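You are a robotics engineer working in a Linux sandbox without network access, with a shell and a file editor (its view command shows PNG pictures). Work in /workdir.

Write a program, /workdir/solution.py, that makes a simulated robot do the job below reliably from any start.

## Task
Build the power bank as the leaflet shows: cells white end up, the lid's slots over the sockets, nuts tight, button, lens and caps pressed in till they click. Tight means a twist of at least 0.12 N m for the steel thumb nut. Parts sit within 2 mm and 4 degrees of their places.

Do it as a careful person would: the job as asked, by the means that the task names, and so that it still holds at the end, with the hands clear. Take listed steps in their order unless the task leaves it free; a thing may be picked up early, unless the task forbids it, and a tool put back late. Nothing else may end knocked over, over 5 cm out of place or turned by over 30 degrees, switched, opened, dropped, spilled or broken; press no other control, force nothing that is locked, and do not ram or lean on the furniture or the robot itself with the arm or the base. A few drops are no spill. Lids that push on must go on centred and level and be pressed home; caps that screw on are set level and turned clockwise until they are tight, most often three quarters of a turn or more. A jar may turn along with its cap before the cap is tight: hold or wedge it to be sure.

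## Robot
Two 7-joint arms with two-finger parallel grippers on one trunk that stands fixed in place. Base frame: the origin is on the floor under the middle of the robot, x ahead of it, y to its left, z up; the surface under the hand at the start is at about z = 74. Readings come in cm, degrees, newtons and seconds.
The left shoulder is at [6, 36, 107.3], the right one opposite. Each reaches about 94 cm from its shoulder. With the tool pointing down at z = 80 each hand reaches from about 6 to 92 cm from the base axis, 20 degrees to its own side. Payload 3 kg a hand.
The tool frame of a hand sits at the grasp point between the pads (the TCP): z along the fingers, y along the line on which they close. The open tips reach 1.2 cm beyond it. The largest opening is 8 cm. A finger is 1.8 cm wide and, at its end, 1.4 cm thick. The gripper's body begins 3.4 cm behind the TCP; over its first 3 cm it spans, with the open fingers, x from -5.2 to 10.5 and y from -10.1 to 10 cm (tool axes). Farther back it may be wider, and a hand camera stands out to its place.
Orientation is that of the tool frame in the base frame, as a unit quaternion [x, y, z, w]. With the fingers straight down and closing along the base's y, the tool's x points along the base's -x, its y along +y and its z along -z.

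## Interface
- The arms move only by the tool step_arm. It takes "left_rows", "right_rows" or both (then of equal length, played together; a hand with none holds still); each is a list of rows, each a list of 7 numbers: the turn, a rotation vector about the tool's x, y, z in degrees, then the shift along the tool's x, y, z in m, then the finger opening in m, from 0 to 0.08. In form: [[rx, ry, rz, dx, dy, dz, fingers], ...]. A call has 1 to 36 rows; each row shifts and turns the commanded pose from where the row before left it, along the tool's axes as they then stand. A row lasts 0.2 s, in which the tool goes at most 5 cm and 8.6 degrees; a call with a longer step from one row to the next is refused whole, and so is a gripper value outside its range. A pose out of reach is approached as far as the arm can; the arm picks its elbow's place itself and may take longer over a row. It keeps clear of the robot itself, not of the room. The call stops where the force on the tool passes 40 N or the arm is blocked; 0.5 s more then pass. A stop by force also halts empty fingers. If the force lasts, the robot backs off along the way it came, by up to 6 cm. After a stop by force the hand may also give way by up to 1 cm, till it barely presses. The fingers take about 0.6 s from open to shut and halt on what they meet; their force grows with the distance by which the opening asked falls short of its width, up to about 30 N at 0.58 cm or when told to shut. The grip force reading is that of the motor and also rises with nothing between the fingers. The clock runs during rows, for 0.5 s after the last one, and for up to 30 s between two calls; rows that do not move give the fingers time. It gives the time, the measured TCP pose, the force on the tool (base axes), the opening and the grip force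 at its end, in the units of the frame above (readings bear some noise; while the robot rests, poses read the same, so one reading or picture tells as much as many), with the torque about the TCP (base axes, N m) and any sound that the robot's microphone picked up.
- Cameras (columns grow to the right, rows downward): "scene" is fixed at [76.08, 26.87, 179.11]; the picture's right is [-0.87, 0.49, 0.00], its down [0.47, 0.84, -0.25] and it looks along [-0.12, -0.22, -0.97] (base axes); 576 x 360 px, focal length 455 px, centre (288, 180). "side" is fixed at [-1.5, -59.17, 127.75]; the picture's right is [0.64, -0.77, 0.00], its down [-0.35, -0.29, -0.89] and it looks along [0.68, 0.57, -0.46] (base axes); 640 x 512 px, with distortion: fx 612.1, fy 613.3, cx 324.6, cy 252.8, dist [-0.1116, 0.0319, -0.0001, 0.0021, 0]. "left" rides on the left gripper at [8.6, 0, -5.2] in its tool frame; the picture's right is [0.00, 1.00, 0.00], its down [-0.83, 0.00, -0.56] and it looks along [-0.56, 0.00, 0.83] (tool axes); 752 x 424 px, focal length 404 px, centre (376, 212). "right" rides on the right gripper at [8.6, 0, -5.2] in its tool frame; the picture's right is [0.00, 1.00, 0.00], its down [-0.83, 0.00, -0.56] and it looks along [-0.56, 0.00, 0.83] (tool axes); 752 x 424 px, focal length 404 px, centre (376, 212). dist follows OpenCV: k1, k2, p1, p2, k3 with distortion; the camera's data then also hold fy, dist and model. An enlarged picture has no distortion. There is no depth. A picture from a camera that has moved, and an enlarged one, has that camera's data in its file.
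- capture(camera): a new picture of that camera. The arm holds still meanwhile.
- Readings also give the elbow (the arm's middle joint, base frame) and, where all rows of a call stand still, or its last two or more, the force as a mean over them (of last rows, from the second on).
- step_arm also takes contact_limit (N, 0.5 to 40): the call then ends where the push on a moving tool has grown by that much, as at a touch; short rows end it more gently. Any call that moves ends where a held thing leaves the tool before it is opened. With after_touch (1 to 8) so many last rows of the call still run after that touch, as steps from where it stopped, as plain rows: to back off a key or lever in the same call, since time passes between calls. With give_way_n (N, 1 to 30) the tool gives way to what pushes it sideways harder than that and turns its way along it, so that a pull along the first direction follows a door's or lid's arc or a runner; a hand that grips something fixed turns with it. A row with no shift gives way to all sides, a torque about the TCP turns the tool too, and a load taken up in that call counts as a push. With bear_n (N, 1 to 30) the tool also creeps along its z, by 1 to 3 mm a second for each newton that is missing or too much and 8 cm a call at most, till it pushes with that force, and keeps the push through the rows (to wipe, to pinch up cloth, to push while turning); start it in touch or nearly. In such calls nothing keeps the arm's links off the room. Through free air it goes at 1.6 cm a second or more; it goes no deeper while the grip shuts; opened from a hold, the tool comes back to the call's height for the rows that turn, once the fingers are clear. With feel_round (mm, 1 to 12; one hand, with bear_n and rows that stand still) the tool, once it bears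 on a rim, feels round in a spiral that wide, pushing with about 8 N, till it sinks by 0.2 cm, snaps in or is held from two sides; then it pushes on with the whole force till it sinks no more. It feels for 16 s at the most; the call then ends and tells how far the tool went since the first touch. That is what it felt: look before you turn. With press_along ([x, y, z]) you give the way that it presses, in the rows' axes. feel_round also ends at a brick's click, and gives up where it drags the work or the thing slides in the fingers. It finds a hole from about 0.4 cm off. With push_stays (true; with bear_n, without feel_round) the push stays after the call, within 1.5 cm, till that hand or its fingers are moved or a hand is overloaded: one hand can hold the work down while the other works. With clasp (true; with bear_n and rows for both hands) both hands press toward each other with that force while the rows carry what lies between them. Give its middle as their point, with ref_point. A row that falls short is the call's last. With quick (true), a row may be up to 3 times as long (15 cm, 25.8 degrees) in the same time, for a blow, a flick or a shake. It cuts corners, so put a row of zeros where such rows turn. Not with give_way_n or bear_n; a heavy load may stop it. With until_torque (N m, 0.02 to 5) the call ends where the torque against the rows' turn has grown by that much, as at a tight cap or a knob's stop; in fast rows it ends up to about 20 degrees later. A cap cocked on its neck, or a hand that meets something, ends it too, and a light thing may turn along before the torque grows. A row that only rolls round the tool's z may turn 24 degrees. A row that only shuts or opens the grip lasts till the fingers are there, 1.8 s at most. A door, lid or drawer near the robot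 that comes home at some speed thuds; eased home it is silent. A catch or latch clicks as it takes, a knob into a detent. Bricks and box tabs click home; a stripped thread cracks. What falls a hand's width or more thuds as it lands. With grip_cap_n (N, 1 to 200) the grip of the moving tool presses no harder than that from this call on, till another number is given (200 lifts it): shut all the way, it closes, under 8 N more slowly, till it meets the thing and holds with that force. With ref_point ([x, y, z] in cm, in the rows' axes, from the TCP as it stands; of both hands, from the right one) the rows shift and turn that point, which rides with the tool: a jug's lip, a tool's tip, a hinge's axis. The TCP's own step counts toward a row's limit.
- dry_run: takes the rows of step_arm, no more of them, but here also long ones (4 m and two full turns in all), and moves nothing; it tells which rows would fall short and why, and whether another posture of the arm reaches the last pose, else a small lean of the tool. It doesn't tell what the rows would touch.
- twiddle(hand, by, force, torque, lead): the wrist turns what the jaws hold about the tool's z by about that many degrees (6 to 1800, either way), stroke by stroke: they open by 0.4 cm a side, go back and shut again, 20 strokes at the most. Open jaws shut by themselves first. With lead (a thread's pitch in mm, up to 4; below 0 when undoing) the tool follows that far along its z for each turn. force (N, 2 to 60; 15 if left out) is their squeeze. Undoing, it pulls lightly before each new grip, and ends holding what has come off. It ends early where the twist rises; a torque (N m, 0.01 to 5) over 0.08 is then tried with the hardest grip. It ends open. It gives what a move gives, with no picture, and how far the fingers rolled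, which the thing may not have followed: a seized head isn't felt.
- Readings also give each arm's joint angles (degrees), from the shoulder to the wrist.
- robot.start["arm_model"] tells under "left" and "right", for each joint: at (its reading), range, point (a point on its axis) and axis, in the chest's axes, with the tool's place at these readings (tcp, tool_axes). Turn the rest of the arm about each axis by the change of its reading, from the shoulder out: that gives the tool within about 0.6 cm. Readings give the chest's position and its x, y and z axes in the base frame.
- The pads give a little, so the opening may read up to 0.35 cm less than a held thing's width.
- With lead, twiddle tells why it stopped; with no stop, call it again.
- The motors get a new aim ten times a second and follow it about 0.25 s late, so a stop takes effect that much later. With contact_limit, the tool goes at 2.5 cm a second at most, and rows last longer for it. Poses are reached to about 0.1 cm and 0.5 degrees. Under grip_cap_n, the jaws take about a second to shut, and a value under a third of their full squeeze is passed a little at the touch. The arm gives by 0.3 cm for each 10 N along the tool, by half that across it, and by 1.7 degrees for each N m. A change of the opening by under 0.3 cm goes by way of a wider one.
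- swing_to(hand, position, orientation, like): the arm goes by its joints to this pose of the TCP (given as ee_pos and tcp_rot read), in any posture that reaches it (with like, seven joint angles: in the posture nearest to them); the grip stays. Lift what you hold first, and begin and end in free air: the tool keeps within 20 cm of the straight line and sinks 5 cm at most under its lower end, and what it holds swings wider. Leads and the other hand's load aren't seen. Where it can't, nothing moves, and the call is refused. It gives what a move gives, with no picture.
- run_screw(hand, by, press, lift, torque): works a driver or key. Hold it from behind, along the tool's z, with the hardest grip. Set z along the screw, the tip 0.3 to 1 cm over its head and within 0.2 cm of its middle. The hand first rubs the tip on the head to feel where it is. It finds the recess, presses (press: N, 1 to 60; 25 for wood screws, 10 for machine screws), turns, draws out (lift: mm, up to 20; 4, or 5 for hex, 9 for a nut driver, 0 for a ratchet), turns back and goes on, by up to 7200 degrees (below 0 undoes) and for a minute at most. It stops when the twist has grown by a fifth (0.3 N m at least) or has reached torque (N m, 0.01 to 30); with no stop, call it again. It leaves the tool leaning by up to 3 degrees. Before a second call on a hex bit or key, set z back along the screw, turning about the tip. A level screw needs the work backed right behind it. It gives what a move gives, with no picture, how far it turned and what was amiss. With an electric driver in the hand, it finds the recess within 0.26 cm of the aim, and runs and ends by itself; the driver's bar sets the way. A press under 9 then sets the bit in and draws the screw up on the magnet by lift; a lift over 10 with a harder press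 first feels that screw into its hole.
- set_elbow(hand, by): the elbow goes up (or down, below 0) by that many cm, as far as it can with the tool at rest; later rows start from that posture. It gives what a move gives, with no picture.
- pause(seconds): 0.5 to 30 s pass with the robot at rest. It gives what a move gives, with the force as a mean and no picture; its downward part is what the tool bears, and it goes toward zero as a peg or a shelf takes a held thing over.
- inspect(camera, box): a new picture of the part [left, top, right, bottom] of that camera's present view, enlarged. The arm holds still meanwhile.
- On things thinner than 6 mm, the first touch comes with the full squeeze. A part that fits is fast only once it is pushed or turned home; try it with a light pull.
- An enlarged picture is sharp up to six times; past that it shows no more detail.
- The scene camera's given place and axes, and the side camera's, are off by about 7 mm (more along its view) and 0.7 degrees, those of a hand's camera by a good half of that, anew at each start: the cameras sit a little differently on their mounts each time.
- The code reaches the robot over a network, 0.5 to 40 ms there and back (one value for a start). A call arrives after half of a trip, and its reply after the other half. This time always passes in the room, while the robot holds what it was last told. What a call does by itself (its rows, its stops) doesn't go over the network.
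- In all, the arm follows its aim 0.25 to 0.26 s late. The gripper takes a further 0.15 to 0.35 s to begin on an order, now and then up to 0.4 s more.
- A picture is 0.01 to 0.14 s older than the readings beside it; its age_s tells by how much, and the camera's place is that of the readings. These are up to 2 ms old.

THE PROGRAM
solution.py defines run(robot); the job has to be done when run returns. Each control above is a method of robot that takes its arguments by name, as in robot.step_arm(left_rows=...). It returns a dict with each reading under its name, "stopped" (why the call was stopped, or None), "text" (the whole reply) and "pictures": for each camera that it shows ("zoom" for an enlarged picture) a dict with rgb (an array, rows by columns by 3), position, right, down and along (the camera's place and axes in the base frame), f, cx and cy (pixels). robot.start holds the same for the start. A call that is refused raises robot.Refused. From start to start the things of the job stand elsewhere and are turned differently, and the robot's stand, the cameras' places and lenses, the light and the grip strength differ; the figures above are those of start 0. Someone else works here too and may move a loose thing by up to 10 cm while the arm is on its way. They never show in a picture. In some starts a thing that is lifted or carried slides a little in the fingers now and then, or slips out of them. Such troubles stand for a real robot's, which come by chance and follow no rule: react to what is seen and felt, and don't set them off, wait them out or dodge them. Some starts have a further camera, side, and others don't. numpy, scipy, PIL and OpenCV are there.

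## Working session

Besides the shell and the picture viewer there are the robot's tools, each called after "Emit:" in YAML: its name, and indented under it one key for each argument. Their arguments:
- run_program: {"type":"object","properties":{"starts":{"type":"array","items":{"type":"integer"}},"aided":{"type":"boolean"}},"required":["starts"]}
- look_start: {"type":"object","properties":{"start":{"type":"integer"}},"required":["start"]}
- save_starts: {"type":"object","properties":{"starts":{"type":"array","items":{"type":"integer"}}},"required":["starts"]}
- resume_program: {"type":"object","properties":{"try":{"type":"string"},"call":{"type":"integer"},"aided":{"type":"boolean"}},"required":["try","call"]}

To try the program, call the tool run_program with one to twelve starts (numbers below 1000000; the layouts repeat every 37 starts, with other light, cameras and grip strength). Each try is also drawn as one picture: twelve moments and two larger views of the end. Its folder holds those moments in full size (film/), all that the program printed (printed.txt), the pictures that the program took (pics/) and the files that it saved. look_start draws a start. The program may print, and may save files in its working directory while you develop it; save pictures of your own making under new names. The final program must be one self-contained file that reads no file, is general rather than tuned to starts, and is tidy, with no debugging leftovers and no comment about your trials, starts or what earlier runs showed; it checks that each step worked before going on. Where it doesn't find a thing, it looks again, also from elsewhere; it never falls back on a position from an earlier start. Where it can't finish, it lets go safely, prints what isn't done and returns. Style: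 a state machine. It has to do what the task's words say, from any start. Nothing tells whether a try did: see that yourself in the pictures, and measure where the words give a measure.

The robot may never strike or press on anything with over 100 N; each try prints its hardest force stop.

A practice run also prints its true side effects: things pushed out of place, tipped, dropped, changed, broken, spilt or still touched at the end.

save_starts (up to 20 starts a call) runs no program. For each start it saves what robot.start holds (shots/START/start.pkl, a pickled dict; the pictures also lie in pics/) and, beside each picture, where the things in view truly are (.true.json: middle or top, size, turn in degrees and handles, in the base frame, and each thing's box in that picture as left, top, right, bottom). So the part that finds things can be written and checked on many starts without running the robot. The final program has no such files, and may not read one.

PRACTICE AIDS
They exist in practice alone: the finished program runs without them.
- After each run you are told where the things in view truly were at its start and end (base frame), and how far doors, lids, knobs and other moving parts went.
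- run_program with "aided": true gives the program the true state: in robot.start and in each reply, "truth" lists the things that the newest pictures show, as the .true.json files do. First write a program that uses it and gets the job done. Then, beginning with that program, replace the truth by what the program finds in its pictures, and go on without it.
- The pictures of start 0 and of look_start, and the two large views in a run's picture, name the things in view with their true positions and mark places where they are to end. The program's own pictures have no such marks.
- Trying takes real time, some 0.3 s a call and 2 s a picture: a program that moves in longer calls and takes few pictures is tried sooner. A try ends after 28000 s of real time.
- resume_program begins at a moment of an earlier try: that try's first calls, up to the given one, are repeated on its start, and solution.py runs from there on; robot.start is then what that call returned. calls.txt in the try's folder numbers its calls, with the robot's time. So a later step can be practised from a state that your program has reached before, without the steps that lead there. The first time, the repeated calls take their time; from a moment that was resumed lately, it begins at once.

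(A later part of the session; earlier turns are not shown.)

```bash
cd /workdir && cat src/g_finding.py src/j_looking.py
```

```text
# ----------------------------------------------------------------------------------------------
# Finding things in pictures
# ----------------------------------------------------------------------------------------------

BASE, TRAY, RACK, LEAFLET = base_shape(), tray_shape(), rack_shape(), leaflet_shape()
LEAST_MERIT = 0.2
STANDING = [1, 1, 0.02, 0.05, 0.05, 5]       # the spread of a pose that is free only on its level


def showing(views, shape, pose, screens=(), most=6):
    """The views that show most of a shape."""
    points = apply(pose, shape.points[::3])
    shares = [view.shows(points, screens=screens).mean() for view in views]
    return [views[k] for k in np.argsort(shares)[::-1][:most] if shares[k] > max(0.05, 0.3 * max(shares))]


def find_furniture(wide_views, views, shape, yaws, screens=(), last_seen=None):
    """The pose of a large thing that stands on the table, or None."""
    def fitted(guess):
        near = showing(views, shape, guess)
        pose = fit_pose(near, shape, guess, STANDING, 0.6, screens) if near else guess
        return (support(near, shape, pose, screens, 0.1) if near else 0.0), pose

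    found = [(0.35, None)] + ([] if last_seen is None else [fitted(last_seen)])
    if found[-1][0] < 0.55:
        found += map(fitted, sweep(wide_views, shape, [flat(68, -5, TABLE, yaw) for yaw in yaws], (35, 52), 0.5, 5))
    return max(found, key=lambda pair: pair[0])[1]


def top_of(things, points):
    """The height of the highest of the things over each point, or the table's."""
    tops = np.full(len(points), TABLE)
    for shape, pose in things:
        for normals, offsets in shape.solids:
            normals = normals @ pose[:3, :3].T
            room = offsets + normals @ pose[:3, 3] - points[:, :2] @ normals[:, :2].T
            heights = room / np.where(np.abs(normals[:, 2]) < 1e-6, 1e-6, normals[:, 2])
            up = normals[:, 2] > -1e-6
            top = heights[:, up].min(1)
            tops = np.where(top >= heights[:, ~up].max(1), np.maximum(tops, top), tops)
    return tops


def colour_match(views, part, screens=()):
    """How far the pictures have the part's colour at its place, and not all round it."""
    kind, points = part.kind, part.skin[::1 + len(part.kind.shape.skin) // 150]
    inside, around = [np.zeros(1)], [np.zeros(1)]
    for view in views:
        if (shown := view.shows(points, screens=screens)).any():
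            middle, pixels = view.project(part.middle), view.project(points)
            inside.append(kind.likeness(view.colours(middle + 0.8 * (pixels[shown] - middle))[0]))
            rim = cv2.convexHull(np.float32(pixels))[:, 0] - middle
            rim *= 1 + 0.7 * view.scale(part.middle) / np.linalg.norm(rim, axis=1, keepdims=True)
            around.append(kind.likeness(view.colours(middle + rim)[0]))
    spill = np.concatenate(around).mean() * (kind.likeness(TABLE_LAB) < 0.1)
    inside = np.sort(np.concatenate(inside))
    return max(float(inside[len(inside) // 2:].mean() - 1.5 * spill), 0.0)


def fit_part(views, kind, guess, reach_cm, screens, lean=0.0):
    """Fits a part that is free on its level, and may lean by about so many degrees."""
    pose = fit_pose(views, kind.shape, guess, [0.5, 0.5, 0.02 + 0.04 * lean, 0.1 + lean, 0.1 + lean, 10], reach_cm,
                    screens, about=shift(*apply(guess, kind.middle)))
    hits = edge_hits(views, kind.shape, pose, screens, 0.04)
    unscreened = sum(len(view.visible_edges(kind.shape, pose)[0]) for view in views)
    return Part(kind, pose, hits.sum() / max(len(hits), 0.65 * unscreened, 20), float((hits - 0.45).sum()))


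def right_way_round(views, part, screens):
    """The part, turned over or round if its details show that it lies otherwise than its outline suggests."""
    def evidence(pose):
        pose = fit_pose(views, part.kind.shape, pose, [0.05, 0.05, 0.05, 0.5, 0.5, 0.5], 0.1, screens)
        return (edge_hits(views, part.kind.shape, pose, screens, 0.05) - 0.45).sum(), pose

    best = (evidence(part.pose)[0] + 4, part.pose)
    part.pose = max([best, *(evidence(part.pose @ mistake) for mistake in part.kind.mistakes)], key=lambda pair: pair[0])[1]
    return part


def fit_resting(views, kind, point, radius, levels, screens, step, lean=0):
    """The way in which a part of this kind rests on one of the levels near a point, as far as the views bear it out."""
    turn_step = float(np.clip(math.degrees(4 * step / kind.size), 7.5, 20))
    guesses = (sweep(views, kind.shape, [kind.resting(rest, *point[:2], level, yaw) for level in levels
                                         for yaw in kind.yaws(rest, turn_step)], radius, step, 2) for rest in kind.rests)
    return max((fit_part(views, kind, guess, (1.3 + 0.15 * lean) * step, screens, lean) for guess in itertools.chain(*guesses)),
               key=lambda part: part.evidence)


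def fit_anyhow(views, kind, point, radius, screens):
    """The same for a part that may be at any height and turned any way."""
    step, centre = 0.11 if kind.small else 0.27, shift(*kind.middle)
    paints = [cv2.morphologyEx(np.float32(kind.likeness(view.colours())), cv2.MORPH_CLOSE,
                               np.ones((1 + 2 * round(step * view.scale(point)),) * 2)) for view in views]
    poses = [shift(*point) @ attitude @ inverse(centre) for attitude in kind.attitudes]
    jolts = [centre @ twist(sign * six) @ inverse(centre) for six in np.diag([1.5 * step] * 3 + [14] * 3) for sign in (1, -1)]
    best, guesses = Part(kind, poses[0], evidence=-math.inf), rummage(views, paints, kind.shape, poses, radius, step, 20)
    for _ in range(5):
        fit = max((fit_part(views, kind, guess, 1.5 * step, screens, 10) for guess in guesses), key=lambda part: part.evidence)
        if fit.evidence < best.evidence + 2:
            break
        best, guesses = fit, [fit.pose @ change for change in kind.mistakes + jolts]
    return best


def seeds(view, taken, kind, ground, relief):
    """Points where a picture has something unexplained of this kind's colour, as (worth, point)."""
    scale = view.f / (view.eye[2] - TABLE)
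    likeness = kind.likeness(view.colours()) * ~taken[::2, ::2]
    if kind.small:
        edges = cv2.magnitude(*cv2.split(view.edge_field(1))[:2]) * ~taken
        for shape, pose in ground:
            for pixel in np.round(view.project(apply(pose, shape.edges(apply(inverse(pose), view.eye))[0]))).astype(int).tolist():
                cv2.circle(edges, pixel, round(max(0.62 * shape.spacing, 0.15) * scale), 0, -1)
        likeness = likeness * cv2.GaussianBlur(cv2.pyrDown(edges), (0, 0), 0.12 * scale)
    likeness = cv2.GaussianBlur(np.float32(likeness), (0, 0), min(0.3 * kind.size, 0.6) * scale / 2)
    rows, columns = np.nonzero((likeness == cv2.dilate(likeness, np.ones((7, 7)))) & (likeness > 0.02))
    for pixel, worth in zip(2.0 * np.c_[columns, rows], likeness[rows, columns]):
        ray = view.on_level(pixel, TABLE + kind.middle[2] + np.arange(-0.01, 10, 0.1)[:, None])
        point = ray[relief.intrusion(ray[:, None], 0) + kind.middle[2] > 0][-1]
        if within_reach(point):
            yield worth, point


def within_reach(point):
    return math.hypot(point[0] - 6, abs(point[1]) - 36) < 92 and abs(point[1]) < 68 and point[0] > 34


def crowded(part, others, margin):
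    """Whether a part's middle lies in one of the others, or within the margin of it."""
    return any(other.kind.shape.holds_any(apply(inverse(other.pose), part.middle[None]), margin) for other in others)


def lookalikes(kind):
    return (NUT, LENS) if kind in (NUT, LENS) else (kind,)


class Bench:
    """What stands and lies on the table."""

    def __init__(self, base):
        self.base = base
        self.furniture = {}         # the pose of each large thing's shape
        self.built = []
        self.loose = []
        self.doubtful = []          # likenesses of parts that were passed over for better ones
        self.strangers = []         # what the hands have met since the last survey, as (shape, pose)

    def ground(self):
        """What parts may lie on."""
        return [(shape, pose) for shape, pose in self.furniture.items() if shape is not LEAFLET]

    def fixed(self):
        return [(BASE, self.base), *self.furniture.items(), *(part.body for part in self.built)]

    def things(self, but=None):
        return self.fixed() + self.strangers + [part.body for part in self.loose if part is not but]

    def missing(self, kind):
        return kind.count - sum(part.kind is kind for part in self.built + self.loose)

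    def in_doubt(self, kind):
        return kind.count - sum(part.kind is kind for part in self.built + self.loose if part.sure or part in self.built)

    def levels(self, foot, radius):
        """The heights of what a part with its foot near this point is likeliest to lie on."""
        around = foot + radius * np.array([[0, 0, 0], *(turn(EZ, angle)[:3, 0] for angle in range(0, 360, 30))])
        tops = np.unique(top_of([thing for thing in self.fixed() if thing[0] is not LEAFLET], around).round(2))
        return sorted(tops, key=lambda top: abs(top - foot[2]))[:2]

    def homes(self):
        """The places that tray and rack hold ready, as (kind, pose)."""
        tray, rack = self.furniture.get(TRAY), self.furniture.get(RACK)
        homes = [] if rack is None else [(CELL, rack @ shift(x, y, 0.4)) for x, y in RACK_HOLES]
        if tray is not None:
            homes += [(CHARGER, tray @ shift(-7.5, 8.5, 0.4) @ turn(EX, lean)) for lean in (-3.3, 3.3)]
            homes += [(SOCKET_BOARD, tray @ shift(-7.5, 0, 2.16)), (LID, tray @ shift(6.5, 7, 2.16))]
        return homes

    def adopt(self, candidates):
        """Takes the best candidates that are still wanted and not in the place of another thing."""
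        for part in sorted(candidates, key=lambda part: (not part.sure, -part.score)):
            if part.score <= LEAST_MERIT or part.middle[2] < top_of(self.ground(), part.middle[None])[0] or crowded(part, self.built, 0):
                continue
            if self.missing(part.kind) > 0 and not crowded(part, self.loose, 0 if part.sure else 0.5):
                part.sure |= part.kind in (CELL, SLEEVE) and part.pose[2, 2] > 0.995 and part.score > 0.45
                self.loose.append(part)
            else:
                part.sure = False
                self.doubtful.append(part)

    def suspect(self):
        """The thing to have a close look at next, if there is one."""
        known, unsure = ([part for part in self.loose if part.sure == sure] for sure in (True, False))
        spare = [part for part in self.doubtful if any(map(self.missing, lookalikes(part.kind))) and not crowded(part, known, 0.5)]
        return max(unsure or spare, key=lambda part: part.score, default=None)

    def replace(self, suspect, part):
        """Takes note of what a close look has shown in a suspect's place: a part, or None."""
        def others(parts):
            return [other for other in parts if other.kind not in lookalikes(suspect.kind)
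                    or distance(other.middle, suspect.middle) > 0.8]

        parts, self.loose, self.doubtful = others(self.loose), [], others(self.doubtful)
        self.adopt(parts + ([part] if part else []))
        self.doubtful = [other for other in self.doubtful if other is not part]

    def rated(self, views, part):
        part.score *= math.sqrt(colour_match(views, part, self.things()))
        return part

    def confirmed(self, views, part):
        """The part as these views show it near the pose it is thought to have."""
        near = showing(views, part.kind.shape, part.pose, self.fixed(), 4)
        if not near:
            return Part(part.kind, part.pose)
        seen = fit_part(near, part.kind, part.pose, 0.25, self.fixed())
        seen = seen if part.kind is CHARGER else self.rated(near, seen)
        if part.sure and distance(seen.middle, part.middle) < 0.15:
            seen.pose, seen.sure = part.pose, True
        seen.sure |= part.kind in (SOCKET_BOARD, LID) and seen.score > 0.45
        return seen

    def take_stock(self, wide_views, views):
        """Finds all that is on the table in the pictures of a survey."""
        furniture, known = self.furniture, [part for part in self.loose if part.sure]
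        self.furniture, self.loose, self.doubtful, self.strangers = {}, [], [], []
        for shape, yaws in ((LEAFLET, np.arange(-125, -54, 2.5)), (TRAY, np.arange(-135, -44, 2.5)),
                            (RACK, np.arange(-180, 0, 6))):
            if (pose := find_furniture(wide_views, views, shape, yaws, self.fixed(), furniture.get(shape))) is not None:
                self.furniture[shape] = pose
        for view in wide_views + views:
            view.balance(self.fixed())
        for expected in (known, [Part(kind, pose) for kind, pose in self.homes()]):
            seen = [self.confirmed(views, part) for part in expected if self.missing(part.kind)]
            self.adopt(part for part in seen if part.score > 1.75 * LEAST_MERIT)
        for group in ([SLEEVE, SOCKET_BOARD, CHARGER, LID], [CELL, BAR], [NUT, BUTTON, LENS, CAP]):
            self.adopt(self.candidates(views, wide_views if SLEEVE in group else views, list(filter(self.in_doubt, group))))

    def candidates(self, views, seed_views, kinds):
        """Fits parts of these kinds wherever the seed views have their colour. The best spots also count as doubtful."""
        ground = [thing for thing in self.fixed() if thing[0] is not LEAFLET]
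        relief, peaks = table_relief(ground), {kind: [] for kind in kinds}
        others = [thing for thing in self.things() if all(thing[0] is not shape or thing[1] is not pose for shape, pose in ground)]
        for view in seed_views if kinds else []:
            taken = view.cover(others, 0.15) | ~view.open
            for kind in kinds:
                alike = [part.body for part in self.built if kind.likeness(np.float32(part.kind.colour)) > 0.05]
                peaks[kind] += seeds(view, taken | view.cover(alike + [(BASE, self.base)] * (kind is CAP), 0.15), kind, ground, relief)
        for kind in kinds:
            tried, radius = [], 0.45 * kind.size + 0.2
            for worth, point in sorted(peaks[kind], key=lambda peak: -peak[0]):
                if len(tried) < self.in_doubt(kind) + 5 and all(distance(point[:2], other) > min(0.6 * kind.size, 3) for other in tried):
                    tried.append(point[:2])
                    foot = point - kind.middle[2] * EZ
                    upright, levels = kind.resting(UPRIGHT, *foot), self.levels(foot, radius)
                    self.doubtful += [Part(kind, upright, 0.1 * worth, leeway=0.5 + 0.15 * kind.size)] * (len(tried) <= 3)
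                    if near := showing(views, kind.shape, upright, self.fixed(), 4):
                        yield self.rated(near, fit_resting(near, kind, point, radius, levels, self.things(),
                                                           0.1 if kind.small else 0.25, 4 * (len(levels) > 1 and kind is BAR)))

    def identify(self, views, suspect):
        """The part that close views show best in about a suspect's place."""
        def best_of(parts):
            return max(parts, key=lambda part: part.score)

        size, screens, kinds = suspect.kind.size, self.things(but=suspect), lookalikes(suspect.kind)
        levels = self.levels(suspect.foot, 0.45 * size + 0.2)
        best = best_of(fit_resting(views, kind, suspect.middle, 0.7 + 0.1 * size + suspect.leeway, levels, screens,
                                   0.05 if kind.small else 0.15) for kind in kinds)
        for fits in ([lambda: fit_part(views, suspect.kind, suspect.pose, 0.25, screens, 6)],
                     [partial(fit_anyhow, views, kind, suspect.middle, 1.9 + 0.15 * size, screens) for kind in kinds]):
            if best.score < 0.85:
                askew = best_of(fit() for fit in fits)
                best = askew if askew.evidence > best.evidence and askew.score > best.score + 0.08 else best
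        return right_way_round(views, best, screens)


# ----------------------------------------------------------------------------------------------
# Moving about over the table, and looking at it
# ----------------------------------------------------------------------------------------------

SURVEY_STOPS = [(47, 19, -29), (65, 17, -29), (83, 17, -28)]     # x, and y for the left and the right camera
SURVEY_SHIFTS = [(0, 0), (-4, 7), (5, -9), (-4, -6), (3, 12)]
CALIBRATION_VIEWS = [(175, 80, 27, 5), (90, 56, 27, 0), (0, 56, 28, 11), (0, 35, 32, 0), (-45, 56, 27, 0)]
SWING_SAG = 5.0
SLIDES = [(0, 0, 0), *((0, dz, 0) for dz in (0.4, -0.4, 0.8, 1.2)), (0.4, 0, 0), (-0.4, 0, 0),
          *((0, dz, sign * pitch) for pitch in (8, 17, 28, 42) for dz in (0, 0.5) for sign in (1, -1))]


class Setback(Exception):
    """Something didn't go as planned."""


class Rethink(Setback):
    """No harm is done, but the plan doesn't hold: an arm can't reach a pose, or a part lies otherwise than was thought."""


class Workplace:
    def __init__(self, robot):
        self.rig = Rig(robot)
        self.bench = None
        self.held = None
        self.headroom = 0.0         # grows when a hand meets something on its way
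        self.looks = Counter()      # how often each sort of look was taken, so that the next is from elsewhere

    def crossing_height(self, hand, goal):
        """The height at which a hand, and what it holds, can cross over to the goal."""
        relief = table_relief(self.bench.things() if self.bench else [])
        own, floor = finger_points(0.0, MAX_OPENING)[::5], CLEAR_HEIGHT
        if self.held and self.held.hand is hand:
            own, floor = np.vstack([own, apply(inverse(self.held.hold.grip), self.held.kind.shape.skin)]), LOW_HEIGHT
        start, end = (placed(pose, (*pose[:2, 3], floor)) for pose in (hand.aim, goal))
        return self.headroom + floor + max(relief.shortfall(np.vstack([body_points(hand, pose), apply(pose, own)]), floor)
                                           for pose in [start, *hand.line(start, end, pace=3, degrees=15)])

    def travel(self, hand, goal, *beyond, opening=None):
        """Takes a hand up, across and down to the goal, if it reaches that and the poses beyond."""
        pace = 3 if self.held and self.held.hand is hand else 4.8
        height, stopped = self.crossing_height(hand, goal), None
        start, end = (at_least(pose, height + SWING_SAG) for pose in (hand.aim, goal))
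        if (via := hand.past_tangle([start, *hand.line(start, end)])) is not None:
            stopped = (start[2, 3] > hand.aim[2, 3] and hand.move(start, pace=pace, rest=0)) or hand.swing(via)
        way = [at_least(hand.aim, height), at_least(goal, height), goal]
        if not stopped and not hand.can_go(*way, *beyond):
            last = [goal, *beyond][-1]
            trouble = Rethink if hand.reaches(last) else Setback
            hand.barred.append(last)
            raise trouble(f"the {hand.name} hand doesn't get to {last[:3, 3].round()}")
        if stopped := stopped or hand.move(*way, rest=2, pace=pace, opening=opening):
            self.headroom = min(self.headroom + 3 * ("force" in stopped), 9)
            raise Setback(f"the {hand.name} hand was stopped on its way: {stopped}")

    def park(self, hand):
        home = pointing((42, 48 * hand.side, 108))
        if distance(hand.aim[:3, 3], home[:3, 3]) > 1:
            self.travel(hand, home)

    def photograph_table(self):
        """Pictures of the whole table from above, as (hand, wide view, its four quarters enlarged)."""
        dx, dy = SURVEY_SHIFTS[self.looks["survey"] % len(SURVEY_SHIFTS)]
        self.looks["survey"] += 1
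        pictures = []
        for x, *ys in SURVEY_STOPS:
            ways = {}
            for hand, y in zip(self.rig.hands, ys):
                hand.opening = MAX_OPENING
                goal = hand.seeing((x + dx, y + dy, TABLE), 46, tipped(0, 34.3), 180)
                ways[hand] = hand.way(at_least(hand.aim, 110), goal) + [goal] * 2
            self.rig.play(ways)
            for hand in self.rig.hands:
                size = hand.picture_size
                corners = [size * (a, b) for a in (0, 0.44) for b in (0, 0.44)]
                pictures.append((hand, hand.picture(), [hand.picture(np.r_[c, c + 0.56 * size]) for c in corners]))
        return pictures

    def calibrate_camera(self, hand, base):
        """Finds a camera's true mount from views of the base. Returns the base's pose, or None if they don't agree."""
        def viewpoint(lean, azimuth, elevation, away, aside):
            yaw, target = -hand.side * azimuth, apply(base, (0, 0, 3)) + aside * hand.side * EY
            direction = leaning(tipped(hand.heading(target), lean))[:3, :3] @ tipped(yaw, 56 - elevation)
            return hand.seeing(target, away, direction, yaw)

        self.park(self.rig.other(hand))
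        views, swerve = [], 20 * (self.looks[hand] % 3)
        self.looks[hand] += 1
        for azimuth, *rest in CALIBRATION_VIEWS:
            for lean, more in itertools.product((0, 12, 24), (0, 15, -15, 30, -30)):
                if hand.reaches(pose := viewpoint(lean, azimuth - swerve * np.sign(azimuth) + more, *rest)):
                    with suppress(Rethink):
                        self.travel(hand, pose, opening=4)
                        views.append(hand.zoom(apply(base, BASE.skin), 1.0))
                        break
        if len(views) < 4:
            return None
        fingers = [(hand.picture(np.tile(hand.picture_size, 2) * (0.266, 0.533, 0.734, 1)), finger_edges(hand.width))]
        base, mount = rough_mount(views, BASE, base, hand.mount)
        base, mount = fit_mount(views, fingers, BASE, base, STANDING, mount, 0.2)
        if support(views, BASE, base) < 0.5:
            return None
        hand.mount = mount
        return base

    def viewpoints(self, part, things):
        """A free hand and two poses from which its camera sees a part well among these things, from different sides."""
        relief, options = table_relief(things), []
        offset = 11 * self.looks["close"] % 30
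        self.looks["close"] += 1
        for hand, lean, yaw in itertools.product(self.rig.hands, (0, 15, 30), range(offset, 360, 30)):
            pose = at_least(hand.seeing(part.middle, 24 + 0.2 * lean, tipped(hand.heading(part.middle), lean), yaw), CLEAR_HEIGHT + 1.5)
            if hand.reaches(pose) and relief.intrusion(body_points(hand, pose), 2) < -2:
                eye = (pose @ hand.mount)[:3, 3]
                cost = (part.hidden(eye, things) + 0.004 * abs(angle_between(eye - part.middle, EZ) - 36)
                        + 0.004 * abs(hand.stretch(pose) - 52) + 0.0005 * abs(hand.roll(pose))
                        + 0.001 * distance(pose[:3, 3], hand.aim[:3, 3]))
                options.append((cost, hand, pose, eye - part.middle))
        if not options:
            return None, []
        _, hand, first, sight = min(options, key=lambda option: option[0])
        second = min((option for option in options if option[1] is hand),
                     key=lambda option: option[0] + 0.02 * abs(angle_between(option[3], sight) - 47))[2]
        return hand, [first, second]

    def close_views(self, part, alias=None):
        """Two enlarged pictures of a part. `alias` stands for the same thing among the bench's loose parts."""
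        hand, poses = self.viewpoints(part, self.bench.things(but=alias or part))
        views = []
        for pose in poses:
            self.park(self.rig.other(hand))
            self.travel(hand, pose, opening=MAX_OPENING)
            views.append(hand.zoom(part.skin, 1.2 + part.leeway))
            views[-1].balance(self.bench.things())
        return views

    def still_held(self):
        """Whether the held part is in the fingers, as far as they can tell."""
        return not self.rig.drops and self.held.hand.width > 0.5 * self.held.hold.width - 0.15

    def fits_in_hand(self, *helpers):
        """Fits the held part where it is thought to be, then as it may have slid. Yields (support, pose)."""
        hand, part = self.held.hand, self.held.part
        if not self.still_held():
            raise Setback(f"the {part.kind.name} has left the {hand.name} hand")
        views = [camera.zoom(part.skin, 0.9) for camera in (hand, *helpers)]
        screens, pads = [(finger_solids(hand.width), hand.pose)], hand.pose @ shift(0, 0, 0.6)
        guesses = [(pads @ shift(dx, 0, dz) @ turn(EY, pitch), [0.15, 0.04, 0.2, 2, 5, 2], 0.25) for dx, dz, pitch in SLIDES]
        for moved, spread, reach in [(pads, [0.03, 0.03, 0.03, 0.7, 0.7, 0.7], 0.06), *guesses]:
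            pose = fit_pose(views, part.kind.shape, moved @ inverse(pads) @ part.pose, spread, reach, screens, about=moved)
            yield support(views, part.kind.shape, pose, screens, 0.04), pose

    def has_slid(self):
        """Whether the hand's own camera shows the held part elsewhere than it is thought to be."""
        fits = self.fits_in_hand()
        as_thought, _ = next(fits)
        return as_thought < 0.4 or (as_thought < 0.78 and any(score > as_thought + 0.2 for score, _ in fits))

    def measure_hold(self, helper):
        """Measures with both hands' cameras how the held part sits in the fingers. Returns whether it could."""
        held, best = self.held, (0.45, None)
        for fit in itertools.islice(self.fits_in_hand(helper), 1, None):
            best = max(best, fit, key=lambda pair: pair[0])
            if best[0] > 0.85:
                break
        if best[1] is not None:
            grip = inverse(best[1]) @ held.hand.pose
            coaxial = np.linalg.norm(grip[:2, 3]) < 0.2 and angle_between(grip[:3, 2], -EZ) < 5
            held.hold = replace(held.hold, grip=grip, seats=held.hold.seats and (coaxial or held.kind is not NUT))
        return best[1] is not None
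```

```bash
cd /workdir && W=170 dev/ev 049_start307 560 900 | head -120
```

```text
 look#562 two sleeve score 0.79 moved [0.24 -0.38 0.41 -5.01 -0.6 1.77]
 as thought 0.33 True in tool [-0.05 -0.02 0.01 5.28 0.12 -0.81]
 route ('sleeve', '+z', ([69., -0., 79.])) carryLt16y-90o6.41^0.00c3.2
 look#568 hand sleeve score 0.92 moved [0.01 -0. 0. 0.03 -0.05 0.08]
 look#580 place sleeve score 0.90 moved [0. -0.08 -0.01 -0.22 0.08 -0.17]
 route ('lid', '+z', ([74.44, -31. , 76.52])) pickRt0y90o7.40^0.00c0.8 > carryRt0y90o7.40^0.00c0.1
 look#588 hover lid score 0.99 moved [0.08 -0.01 0.03 0.04 -0.01 0.07]
 route ('lid', '+z', ([69. , -0. , 83.25])) carryRt0y90o7.40^0.00c0.1
 look#602 hand lid score 0.92 moved [-0. 0.01 -0. 0.12 0.06 -0.01]
 look#611 place lid score 0.97 moved [-0.07 0. -0.03 0.11 -0.01 0.01]
 route ('nut', '+z', ([72.33, -43.6 , 74.67])) pickRt0y45o3.20^0.00c0.0 > carryRt0y75o3.20^0.00c0.0
 look#614 hover nut score 0.88 moved [-0.02 0.01 -0.01 0.01 -0.01 -0.01]
 route ('nut', '+z', ([69. , 3.8 , 84.27])) carryRt0y75o3.20^0.00c0.0
 look#625 hand nut score 0.10 moved [-0. -0.02 -0.03 -0.02 0.02 -0. ]
 as thought 0.10 SLID
== #625 808s measure nut(14)
 look#632 two nut score 0.87 moved [-0.03 0.82 -0.8 -0.07 -0.09 -0.09]
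 as thought 0.32 True in tool [0.03 0. 1.15 0.02 -0.14 -0. ]
 route ('nut', '+z', ([69. , 3.8 , 84.27])) carryRt0y75o3.20^0.00c0.0
 look#638 hand nut score 0.93 moved [0. -0. -0. -0.06 0.07 0. ]
 #641 831s step R9 69.04,3.82,12.63 err[0.03 0.01 0.78] F[0.1 0.2 -0.3] w0.01  cl4.0 @row 5: the held thing left the tool
!! SETBACK the nut has left the right hand
== #641 831s recover nut(14)
== #679 848s take_stock nut(14)
 stock cap+z@53.3,-23.6:0.96 cap+z@79.4,-42.5:0.90 butt-z@58.9,6.4:0.74 nut+z@58.6,-27.9:0.68 lens-z@73.7,-7.6:0.61 nut+y~34@67.2,-5.5:0.31 missing []
 look#688 examine nut score 0.75 moved [0.93 -0.21 0.35 -9.04 -78.12 -41.99]
 route ('nut', '+z', ([58.61, -27.9 , 76.04])) pickRt0y60o3.20^0.00c0.0 > carryRt0y75o3.20^0.00c0.0
 look#691 hover nut score 0.95 moved [0. -0.02 0. 0.01 -0.02 -0.09]
 route ('nut', '+z', ([69. , 3.8 , 84.27])) carryRt0y75o3.20^0.00c0.0
 look#705 hand nut score 0.94 moved [0. -0.02 0.01 -0.22 -0.55 -0. ]
== #707 901s measure nut(14)
 look#714 two nut score 0.88 moved [0.01 -0.01 -0. -0.34 0.08 0.08]
 as thought 0.88 True in tool [-0.01 0. -0. 0.42 -0.03 -0.01]
 route ('nut', '+z', ([69. , 3.8 , 84.27])) carryRt0y75o3.20^0.00c0.1
 look#720 hand nut score 0.92 moved [-0.01 -0.03 0.01 -0.18 0.08 -0. ]
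 route ('nut', '+z', ([69. , 3.8 , 84.27])) carryRt0y75o3.20^0.00c0.1
 look#725 hand nut score 0.91 moved [-0. -0.01 0.01 0.08 0.11 -0. ]
 route ('nut', '+z', ([69. , 3.8 , 84.27])) carryRt0y75o3.20^0.00c0.1
 look#730 hand nut score 0.93 moved [-0. -0.01 0.01 0.2 0.1 -0. ]
== #732 928s measure nut(14)
 look#739 two nut score 0.85 moved [-0.01 -0.01 0.02 0.05 -0.12 -0.13]
 as thought 0.84 True in tool [0.02 -0. -0.02 -0.11 -0.15 0.01]
 route ('nut', '+z', ([69. , 3.8 , 84.27])) carryRt0y75o3.20^0.00c0.1
 route ('nut', '+z', ([69. , 3.8 , 84.27])) carryRt0y75o3.20^0.00c0.1
 route ('nut', '+z', ([69. , 3.8 , 84.27])) carryRt0y75o3.20^0.00c0.1
== #754 956s measure nut(14)
 #756 960s step R22 55.99,-0.89,17.30 err[3.99 1.11 -0.7 ] F[0.1 0.2 0. ] w0.0  heard: thud | @row 17: the held thing left the tool
!! SETBACK the right hand was stopped on its way: @row 17: the held thing left the tool
== #756 960s recover nut(14)
== #793 976s take_stock nut(14)
 stock cap+z@79.4,-42.5:0.94 cap+z@53.3,-23.6:0.83 butt-z@58.9,6.4:0.68 lens-z@73.7,-7.6:0.60 nut-x~23@67.9,-5.8:0.35 nut+z@45.5,26.8:0.66 missing []
 look#803 examine nut score 0.81 moved [0.06 0.14 -0.29 0.31 0.17 -0. ]
 look#815 examine nut score 0.00 moved None
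 look#827 examine nut score 0.00 moved None
 look#839 examine nut score 0.00 moved None
 look#851 examine nut score 0.00 moved None
 look#861 examine nut score 0.00 moved None
 look#875 examine nut score 0.00 moved None
 route ('nut', '+z', ([45.52, 26.91, 74.35])) pickLt0y-60o3.20^0.00c0.3 > carryLt0y-75o3.20^0.00c0.0
 look#883 hover nut score 0.83 moved [0.01 -0. -0. -0.01 -0. 0.4 ]
 route ('nut', '+z', ([69. , 3.8 , 84.27])) carryLt0y-75o3.20^0.00c0.0
 look#894 hand nut score 0.69 moved [0. 0.04 -0.01 0.38 0.16 0. ]
 route ('nut', '+z', ([69. , 3.8 , 84.27])) carryLt0y-75o3.20^0.00c0.0
 look#899 hand nut score 0.69 moved [-0.01 0.03 -0.01 0.54 0.55 0. ]
```

```bash
cd /workdir && cat dev/dbg.py; cat dev/xl.py; cat dev/lk.py; ls runs/049_start307 runs/049_start307/* | head -60
```

```text
# ---- debug wrapper ----
import io,resource,traceback,os
class Spy:
    def __init__(s,robot,n=0): s.robot=robot; s.start=robot.start; s.Refused=robot.Refused; s.n=n; s.t=robot.start.get('time_s',0)
    def __getattr__(s,name):
        def f(**k):
            s.n+=1
            if time.time()-T0>CUT*60: raise TimeoutError('real-time cut-off')
            dropping=name=='step_arm' and inject(k)
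            try: r=getattr(s.robot,name)(**k)
            except s.Refused as e: note(f'   #{s.n} {name} REFUSED {e}'); raise
            if dropping: r['stopped']='the held thing left the tool'; r['text']+='\nINJECTED left the tool'
            s.t=r.get('time_s',s.t)
            if 'truth' in r and r['truth']: s.truth=r['truth']
            if name in('capture','inspect'): return r
            txt=' | '.join(l for l in r['text'].split('\n') if l and not l.startswith(('left_','right_','chest','time_s','truth','left joints','right joints')))
            txt=txt.replace("the force on the tool changed by as much as was asked; the commanded pose now lies on the row's line, as far along as the tool got",'TOUCH')
            if name=='dry_run':
                if 'every row is in reach' not in txt: note(f'   #{s.n} dry {txt[:260]}')
                return r
            hs=[h for h in('left','right') if h+'_rows' in k or k.get('hand')==h]; o={a:b for a,b in k.items() if not a.endswith('_rows') and a!='hand'}
            d=[]
            for h in hs:
                H=getattr(JOB.rig,h); p=np.array(r[h+'_ee_pos'])
                d.append(f"{h[0].upper()}{len(k.get(h+'_rows',[]))} {p[0]:.2f},{p[1]:.2f},{p[2]-74:.2f} err{(p-H.aim[:3,3]).round(2)} F{np.round(r.get(h+'_mean force',r[h+'_ft_force']),1)} w{r[h+'_width']} q{','.join(str(round(a)) for a in r[h+'_joint angles'])}")
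            note(f"   #{s.n} {s.t:.0f}s {name[:4]} {' '.join(d)} {o or ''} {txt[:300]}")
            return r
        return f
T0=time.time(); CUT=40; DROPS={}; TODO=[]
def startno(): return int(os.getcwd().split('start')[-1]) if 'start' in os.getcwd() else 0
def inject(k):
    """TODO: list of (step index, state, share of the way)"""
    J=JOB
    if not J.held or not J.steps: return False
    key=J.held.hand.name+'_rows'; rows=k.get(key,[])
    for item in TODO:
        if item[0]==STEPS.index(J.step) and J.now in item[1] and len(rows)>=8 and 'contact_limit' not in k:
            flat_=[i for i in range(len(rows))]; n=max(1,min(int(item[2]*len(rows)),len(rows)-1,29)); TODO.remove(item)
            wide=min(J.held.hand.width+.7,8)/100; more=(rows[n:n+3]+[[0]*7]*3)[:3]
            k[key]=rows[:n]+[[*r[:6],wide] for r in more]+[[0,0,0,0,0,0,0]]*4; return True
    return False
def note(*a):
    with open('log.txt','a') as f: print(*a,file=f)
def globs():
    g={f'k{i}':k for i,k in enumerate(KINDS)}; g.update({f's{i}':k.shape for i,k in enumerate(KINDS)}); g.update({f'step{i}':s for i,s in enumerate(STEPS)})
    g.update(BASE=BASE,TRAY=TRAY,RACK=RACK,LEAFLET=LEAFLET); return g
def snap(J,state):
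    ids={id(v):k for k,v in globs().items()}; ids.update({id(J.rig):'rig',id(J.rig.left):'left',id(J.rig.right):'right'})
    class P(pickle.Pickler):
        def persistent_id(s,o):
            if isinstance(o,type) and o.__name__ in globals() and globals()[o.__name__] is o and o.__module__==Job.__module__: return 'class:'+o.__name__
            return ids.get(id(o))
        def reducer_override(s,o):
            if type(o).__module__==Job.__module__ and not isinstance(o,type):
                return (object.__new__,(type(o),),o.__dict__)
            return NotImplemented
    b=io.BytesIO(); d={k:v for k,v in J.__dict__.items() if k not in('rig','pictures','trouble') and not callable(v)}
    P(b).dump(dict(job=d,hands={h.name:{k:v for k,v in h.__dict__.items() if k!='rig'} for h in J.rig.hands}))
    with open('states.pkl','ab') as f: pickle.dump((J.rig.robot.n,state,b.getvalue()),f)
def unsnap(J,blob):
    g=globs(); g.update(rig=J.rig,left=J.rig.left,right=J.rig.right)
    class U(pickle.Unpickler):
        def persistent_load(s,k): return globals()[k[6:]] if k.startswith('class:') else g[k]
    d=U(io.BytesIO(blob)).load(); J.__dict__.update(d['job'])
    for h in J.rig.hands: h.__dict__.update(d['hands'][h.name])
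def stream(path):
    with open(path,'rb') as f:
        while True:
            try: yield pickle.load(f)
            except EOFError: return
def shot(tag,views,kind,before,after,score):
    vs=[dict(view=1,png=cv2.imencode('.jpg',v.rgb,[1,96,cv2.IMWRITE_JPEG_SAMPLING_FACTOR,cv2.IMWRITE_JPEG_SAMPLING_FACTOR_444])[1].tobytes(),f=v.f,cx=v.centre[0]+.5,cy=v.centre[1]+.5,tool=v.tool,mount=inverse(v.tool)@v.pose,width=getattr(v,'width',8)) for v in views]
    with open('looks.pkl','ab') as f: pickle.dump(dict(n=JOB.rig.robot.n,tag=tag,views=vs,kind=kind.name,before=before,after=after,score=score),f)
    note(f"  look#{JOB.rig.robot.n} {tag} {kind.name} score {score:.2f} moved",None if after is None else np.r_[after[:3,3]-before[:3,3],untwist(after@inverse(before))[3:]].round(2))
RECENT=[]
_pic2=Hand.picture
def _picture2(self,box=None):
    v=_pic2(self,box); RECENT.append(v); del RECENT[:-4]; return v
Hand.picture=_picture2
def pmode(p):
    u=p.pose[2,:3]; k=np.abs(u).argmax(); return ('+-'[int(u[k]<0)]+'xyz'[k])+('' if abs(u[k])>.997 else f'~{math.degrees(math.acos(abs(u[k]))):.0f}')
def mdesc(m): return f"{m.name}{m.hand.name[0].upper()}t{angle_between(m.tool[:3,2],-EZ):.0f}y{tool_yaw(m.tool):.0f}o{m.opening:.2f}^{m.rise:.2f}c{m.cost:.1f}"
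_route=next_route
def next_route(*a,**k):
    r=_route(*a,**k); note('  route',r and (r[0].part.kind.name,pmode(r[0].part),r[0].part.middle.round(2)),r and ' > '.join(map(mdesc,r))); return r
def run(robot):
    global JOB
    n=0
    if RESUME:
        n,sname,blob=[x for x in stream(f'/workdir/{RESUME[0]}/states.pkl') if x[0]==RESUME[1]][RESUME[2] if len(RESUME)>2 else -1]
        fake=dict(f=403.7,cx=376,cy=212,rgb=np.zeros((424,752,3))); robot.start['pictures']=dict(left=fake,right=fake)
    J=JOB=Job(Spy(robot,n)); events=[]
    if RESUME:
        unsnap(J,blob)
        for h in J.rig.hands: h.read(robot.start)
    if not RESUME and (keepsteps:=PART.get(int(os.getcwd().split('start')[-1]) if 'start' in os.getcwd() else 0,PART.get(None))):
        J.steps=[STEPS[k] for k in keepsteps]; ts0=J.take_stock
    instrument(J); TODO.extend(DROPS.get(startno(),DROPS.get(None,[]))); J.now=''
    def wrapstate(name):
        f=getattr(J,name)
        def g():
            kn=J.step.kind.name if J.steps else ''
            note(f"== #{J.rig.robot.n} {J.rig.robot.t:.0f}s cpu{time.process_time():.0f} {name} {kn}({STEPS.index(J.step) if J.steps else 20})")
            J.now=name
            if name in SNAPS: snap(J,name)
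            try: return f()
            except Setback as e:
                note('!! SETBACK',e); events.append(f'#{J.rig.robot.n} {str(e)[:75]}')
                if SKIP and 'no way' in str(e) and J.step.kind.small and not J.held: J.steps.pop(0); return J.choose
                raise
            except J.rig.robot.Refused as e: events.append(f'#{J.rig.robot.n} refused {e}'); raise
        g.__name__=name; setattr(J,name,g)
    for name in STATES:
        if hasattr(J,name): wrapstate(name)
    if RESUME: J.survey,first=getattr(J,sname),J.survey; old=J.survey; J.survey=lambda:(setattr(J,'survey',first),old)[1]
    if not RESUME:
        r=robot.step_arm(right_rows=[[0]*7]*4,grip_cap_n=200); J.rig.robot.n+=1; GRIPF=r['right_gripper_force']; J.rig.right.read(r); J.rig.right.opening=8
    else: GRIPF=0
    try: J.run()
    except Exception: print(traceback.format_exc()[-900:])
    try: judge(robot)
    except Exception: print(traceback.format_exc()[-300:])
    print(f'grip {GRIPF} {J.rig.robot.t:.0f}s calls {J.rig.robot.n} cpu {time.process_time():.0f} MB {resource.getrusage(0).ru_maxrss//1000}',*events[:8],sep='; ')
def judge(robot):
    T=robot.capture(camera='scene').get('truth')
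    if not T: return
    keep('end',T); b=[t for t in T if t['name']=='power bank base'][0]; D=flat(*b['centre'][:2],TABLE,b['yaw']); out=[]
    for nm,kind in(('power button',BUTTON),('torch lens',LENS),('dust cap',CAP),('steel thumb nut',NUT),('power bank lid',LID)):
        for t in T:
            if t['name']==nm:
                off=min((apply(inverse(D),t['centre'])-s.place-kind.middle for s in STEPS if s.kind is kind),key=np.linalg.norm)
                out.append(f"{kind.name[:3]}{'!' if np.abs(off).max()>.2 or t['tilt']>3 else ''}"+','.join(str(round(10*x)) for x in off)+(f"t{t['tilt']}" if t['tilt'] else ''))
    print(*out)
STATES='survey calibrate take_stock choose examine plan pick measure hand_over put_down drag carry enter tighten press check find_lid recover let_go give_up finish report'.split()
SNAPS={'choose','plan','press','tighten','check','recover','finish','enter','measure'}
def instrument(J):
    ts,hs,mh,fih,hov,inp=J.take_stock,J.has_slid,J.measure_hold,J.fits_in_hand,J.hover,J.in_place; F=[]
    def take_stock():
        J.surveys=getattr(J,'surveys',0)+1; keep('out' if J.surveys==1 else f'out{J.rig.robot.n}',dict(truth=J.rig.robot.start.get('truth'),survey=[dict(hand=h.name,full=w,tiles=t) for h,w,t in J.pictures],cal={h.name:dict(mount=h.mount,base=J.datum) for h in J.rig.hands}))
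        s=ts(); B=J.bench; note('  stock',' '.join(f'{p.kind.name[:4]}{pmode(p)}@{p.middle[0]:.1f},{p.middle[1]:.1f}:{p.score:.2f}' for p in B.loose),'missing',[k.name for k in KINDS if B.missing(k)]); return s
    J.take_stock=take_stock
    def fits(*h):
        F.clear()
        for f in fih(*h): F.append(f); yield f
    J.fits_in_hand=fits
    def has_slid():
        held=J.held; r=hs(); b=max(F,key=lambda f:f[0]); shot('hand',RECENT[-1:],held.kind,held.part.pose,b[1],b[0]); note(f'  as thought {F[0][0]:.2f}','SLID' if r else ''); return r
    J.has_slid=has_slid
    def measure_hold(helper):
        held=J.held; before=held.part.pose; r=mh(helper); b=max(F,key=lambda f:f[0]); shot('two',RECENT[-2:],held.kind,before,b[1],b[0]); pads=held.hand.pose@shift(0,0,.6)
        note(f'  as thought {F[0][0]:.2f}',r,'in tool',untwist(inverse(pads)@held.part.pose@inverse(before)@pads).round(2)); return r
    J.measure_hold=measure_hold
    global fit_part
    _fp=fit_part
    def hover():
        global fit_part
        def fp(views,kind,guess,*a,**k):
            r=_fp(views,kind,guess,*a,**k); shot('hover',views,kind,guess,r.pose,r.score); return r
        fit_part=fp
        try: return hov()
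        finally: fit_part=_fp
    J.hover=hover
    def in_place(views,target,*a,**k):
        r=inp(views,target,*a,**k); shot('place',views,target.kind,target.pose,r and r.pose,r.score if r else 0); return r
    J.in_place=in_place
    _rep=Bench.replace
    def replace(B,suspect,part):
        shot('examine',VIEWS[0] if VIEWS else [],part.kind if part else suspect.kind,suspect.pose,part and part.pose,part.score if part else 0); return _rep(B,suspect,part)
    Bench.replace=replace
    _id=Bench.identify; VIEWS=[]
    def identify(B,views,suspect):
        r=_id(B,views,suspect); VIEWS[:]=[list(views)]; note(f'  identify {len(views)} views {suspect.kind.name}@{suspect.middle.round(1)} s{suspect.score:.2f} -> {r.kind.name}{pmode(r)}@{r.middle.round(1)} {r.score:.2f} col {colour_match(views,r,B.things(but=suspect)):.2f}'); return r
    Bench.identify=identify
RESUME=None; SKIP=False; PART={}
# ---- development helpers (not part of the solution) ----
import pickle,time
np.set_printoptions(precision=3,suppress=True,linewidth=170)
def keep(name,obj):
    def slim(o):
        if isinstance(o,View):
            return dict(view=1,png=cv2.imencode('.png',o.rgb)[1].tobytes(),f=o.f,cx=o.centre[0]+.5,cy=o.centre[1]+.5,tool=o.tool,mount=inverse(o.tool)@o.pose,width=getattr(o,'width',None))
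        if isinstance(o,dict): return {k:slim(v) for k,v in o.items()}
        if isinstance(o,(list,tuple)): return [slim(v) for v in o]
        return o
    pickle.dump(slim(obj),open(name+'.pkl','wb'))
_pic=Hand.picture
def _picture(self,box=None):
    v=_pic(self,box); v.width=self.width; return v
Hand.picture=_picture
def said(rig):
    skip=('left_','right_','chest','time_s','truth','left joints','right joints')
    return ' | '.join(l for l in rig.reply['text'].split('\n') if l and not l.startswith(skip))
def rig0(robot):
    if 'left' not in robot.start.get('pictures',{}):
        fake=dict(f=403.7,cx=376,cy=212,rgb=np.zeros((424,752,3)))
        robot.start['pictures']=dict(left=fake,right=fake)
    rig=Rig(robot); N=rig.left.mount
    rig.right.mount=N@twist([-0.319,-0.071,0.2,0.181,0.167,-0.225]); rig.left.mount=N@twist([-0.211,-0.194,-0.187,-0.015,-0.189,0.022])
    return rig
BASE0=flat(69.003,5.005,74.0,-90.02)
def lift(p,dz): return shift(0,0,dz)@p
def at_z(p,z): return placed(p,np.r_[p[:2,3],z])
def travel(h,goal,z=96,**k):
    z=max(z,goal[2,3]); return h.move(at_z(h.aim,max(z,h.aim[2,3])),at_z(goal,z),goal,**k)
def err(h,goal=None): 
    g=h.aim if goal is None else goal; return np.r_[h.pose[:3,3]-g[:3,3],untwist(h.pose@inverse(g))[3:]]
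def log(h,tag,goal=None): print(tag,'z',round(h.pose[2,3]-TABLE,2),'err',err(h,goal).round(2),'F',h.force.round(1),'w',h.width,'gf',h.rig.reply[h.name+'_gripper_force'],'t',h.rig.reply['time_s'],said(h.rig))
def grip(yaw,tip): return pointing((0,0,tip+FINGER_TIP),-EZ,yaw)
OUT={}
def xpick(h,shape,P,g,wide,tag,spread=[.3,.3,.05,1,1,3],cap=15,rnd=False):
    travel(h,lift(P@g,5),opening=wide,rest=2)
    v=h.zoom(apply(P,shape.skin),.6); Q=fit_pose([v],shape,P,spread,.3); print(tag,'found',untwist(inverse(P)@Q),support([v],shape,Q)); OUT[tag+'_pre']=v
    P=placed(P,Q[:3,3]) if rnd else Q
    goal=P@g
    h.move(lift(goal,.8),pace=2); s=h.move(goal,pace=.4,contact_limit=5); log(h,'at')
    h.move(opening=0,rest=1,grip_cap_n=cap); log(h,'shut')
    g=inverse(P)@h.pose; g[1,3]=0 if abs(g[1,1])>.9 else g[1,3]
    h.move(lift(h.aim,2),pace=1); 
    return g
def xinhand(h,shape,g,tag,spread=[.2,.1,.1,2,2,2]):
    P=h.pose@inverse(g); v=h.zoom(apply(P,shape.skin),.4); OUT[tag+'_in']=v
    Q=fit_pose([v],shape,P,spread,.2); print(tag,'in hand',untwist(inverse(P)@Q),support([v],shape,Q)); OUT[tag+'_inpose']=Q
    return inverse(Q)@h.pose
def xput(h,shape,S,g,tag,entry,release,wide,limit=4,spread=[.2,.1,.1,2,2,2]):
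    travel(h,lift(S@g,entry+1.5),rest=2,pace=3,z=max(96,(S@g)[2,3]+entry+2))
    g=xinhand(h,shape,g,tag,spread); goal=S@g
    h.move(lift(goal,entry+.5),pace=1); h.move(lift(goal,entry+.2),pace=.2); log(h,'near')
    s=h.move(lift(goal,release),pace=0.15 if entry-release<2 else .3,contact_limit=limit); log(h,'down',goal)
    if wide is not None:
        h.move(opening=wide,rest=3); h.move(lift(h.aim,4),pace=1.5,rest=2); xcheck(h,shape,S,tag)
    return g
def xcheck(h,shape,S,tag):
    v=h.zoom(apply(S,shape.skin),.6); OUT[tag+'_seat']=v
    Q=fit_pose([v],shape,S,[.15,.15,.3,1,1,1],.3); print(tag,'seated',untwist(inverse(S)@Q),support([v],shape,Q))
def park(h): travel(h,pointing((42,38*h.side,108)),z=102)
_said=said
def said(rig): return _said(rig).replace('the force on the tool changed by as much as was asked; the commanded pose now lies on the row\'s line, as far along as the tool got','TOUCH')
def truthof(rig,name,near):
    t=[t for t in rig.reply.get('truth',[]) if name in t['name']] if isinstance(rig.reply.get('truth'),list) else [t for t in rig.reply['truth']['things'] if name in t['name']]
    return min(t,key=lambda t:distance(t['centre'][:2],near[:2]))
def xget(h,name,shape,P,g,wide,tag,**k):
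    for attempt in range(4):
        travel(h,lift(P@g,5),opening=wide,rest=2)
        try:
            t=truthof(h.rig,name,P[:3,3])
            if distance(t['centre'][:2],P[:2,3])>.25: print('moved',t); P=flat(*t['centre'][:2],P[2,3],yaw_of(P)+wrap(t['yaw']-yaw_of(P),180))
        except Exception as e: print('no truth',e)
        G=xpick(h,shape,P,g,wide,tag,**k); w=h.width
        s=h.move(lift(h.aim,3),pace=2,rest=3); log(h,'lifted')
        if h.width>.5*w and w>.05: return G
    raise RuntimeError('lost')
exec(open('/workdir/dev/dv.py').read())
def stream(path):
    with open(path,'rb') as f:
        while True:
            try: yield pickle.load(f)
            except EOFError: return
def fatv(o):
    v=View(dict(o,rgb=cv2.imdecode(np.frombuffer(o['png'],np.uint8),1)),o['tool'],o['mount'],[(finger_solids(o['width']),o['tool'])]); v.width=o['width']; return v
def looks(run,ns=None,tag=None,kind=None):
    for L in stream(f'/workdir/runs/{run}/looks.pkl'):
        if (ns is None or L['n'] in ns) and (tag is None or L['tag']==tag) and (kind is None or L['kind']==kind):
            L['views']=[fatv(v) for v in L['views']]; L['k']=KIND[L['kind']]; yield L
def state(run,n,i=-1):
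    import io
    g={f'k{i}':k for i,k in enumerate(KINDS)}; g.update({f's{i}':k.shape for i,k in enumerate(KINDS)}); g.update({f'step{i}':s for i,s in enumerate(STEPS)}); g.update(BASE=BASE,TRAY=TRAY,RACK=RACK,LEAFLET=LEAFLET)
    class R:
        Refused=KeyError
        start=dict(pictures={h:dict(f=403.7,cx=376,cy=212,rgb=np.zeros((424,752,3))) for h in('left','right')},**{h+k:v for h in('left','right') for k,v in(('_ee_pos',[42,40,108]),('_tcp_rot',[0,1,0,0]),('_width',8),('_ft_force',[0,0,0]),('_joint angles',[0]*7))})
    J=Job(R); g.update(rig=J.rig,left=J.rig.left,right=J.rig.right)
    class U(pickle.Unpickler):
        def persistent_load(s,k): return globals()[k[6:]] if k.startswith('class:') else g[k]
    m,name,blob=[x for x in stream(f'/workdir/runs/{run}/states.pkl') if x[0]<=n][i]
    d=U(io.BytesIO(blob)).load(); J.__dict__.update(d['job'])
    for h in J.rig.hands: h.__dict__.update(d['hands'][h.name])
    return J
if __name__=='__main__' and len(sys.argv)>1 and sys.argv[0].endswith('lk.py'):
    ims=[]
    for a in sys.argv[1:]:
        run,ns=a.split(':')
        for L in looks(run,list(map(int,ns.split(',')))):
            for v in L['views']: ims.append(label(overlay(v,[(L['k'].shape,L['before'] if L['after'] is None else L['after'])],gain=1.2),f"{run[-3:]} #{L['n']} {L['tag']} {L['score']:.2f}"))
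    grid(ims,2 if len(ims)<=4 else 3,scale=.8 if len(ims)<=4 else .62)
runs/049_start307/calls.txt
runs/049_start307/end.pkl
runs/049_start307/film.png
runs/049_start307/log.txt
runs/049_start307/looks.pkl
runs/049_start307/out.pkl
runs/049_start307/out459.pkl
runs/049_start307/out679.pkl
runs/049_start307/out793.pkl
runs/049_start307/printed.txt
runs/049_start307/solution.py
runs/049_start307/states.pkl

runs/049_start307:
calls.txt
end.pkl
film
film.png
log.txt
looks.pkl
out.pkl
out459.pkl
out679.pkl
out793.pkl
pics
printed.txt
solution.py
states.pkl

runs/049_start307/film:
00_0s.png
01_48s.png
02_111s.png
03_162s.png
04_230s.png
05_319s.png
06_492s.png
07_680s.png
08_889s.png
09_1040s.png
10_1220s.png
11_1313s.png

runs/049_start307/pics:
000_left.json
000_left.png
000_right.json
000_right.png
000_scene.json
000_scene.png
000_side.json
000_side.png
004_left.json
004_left.png
005_zoom.json
005_zoom.png
006_zoom.json
006_zoom.png
007_zoom.json
007_zoom.png
```

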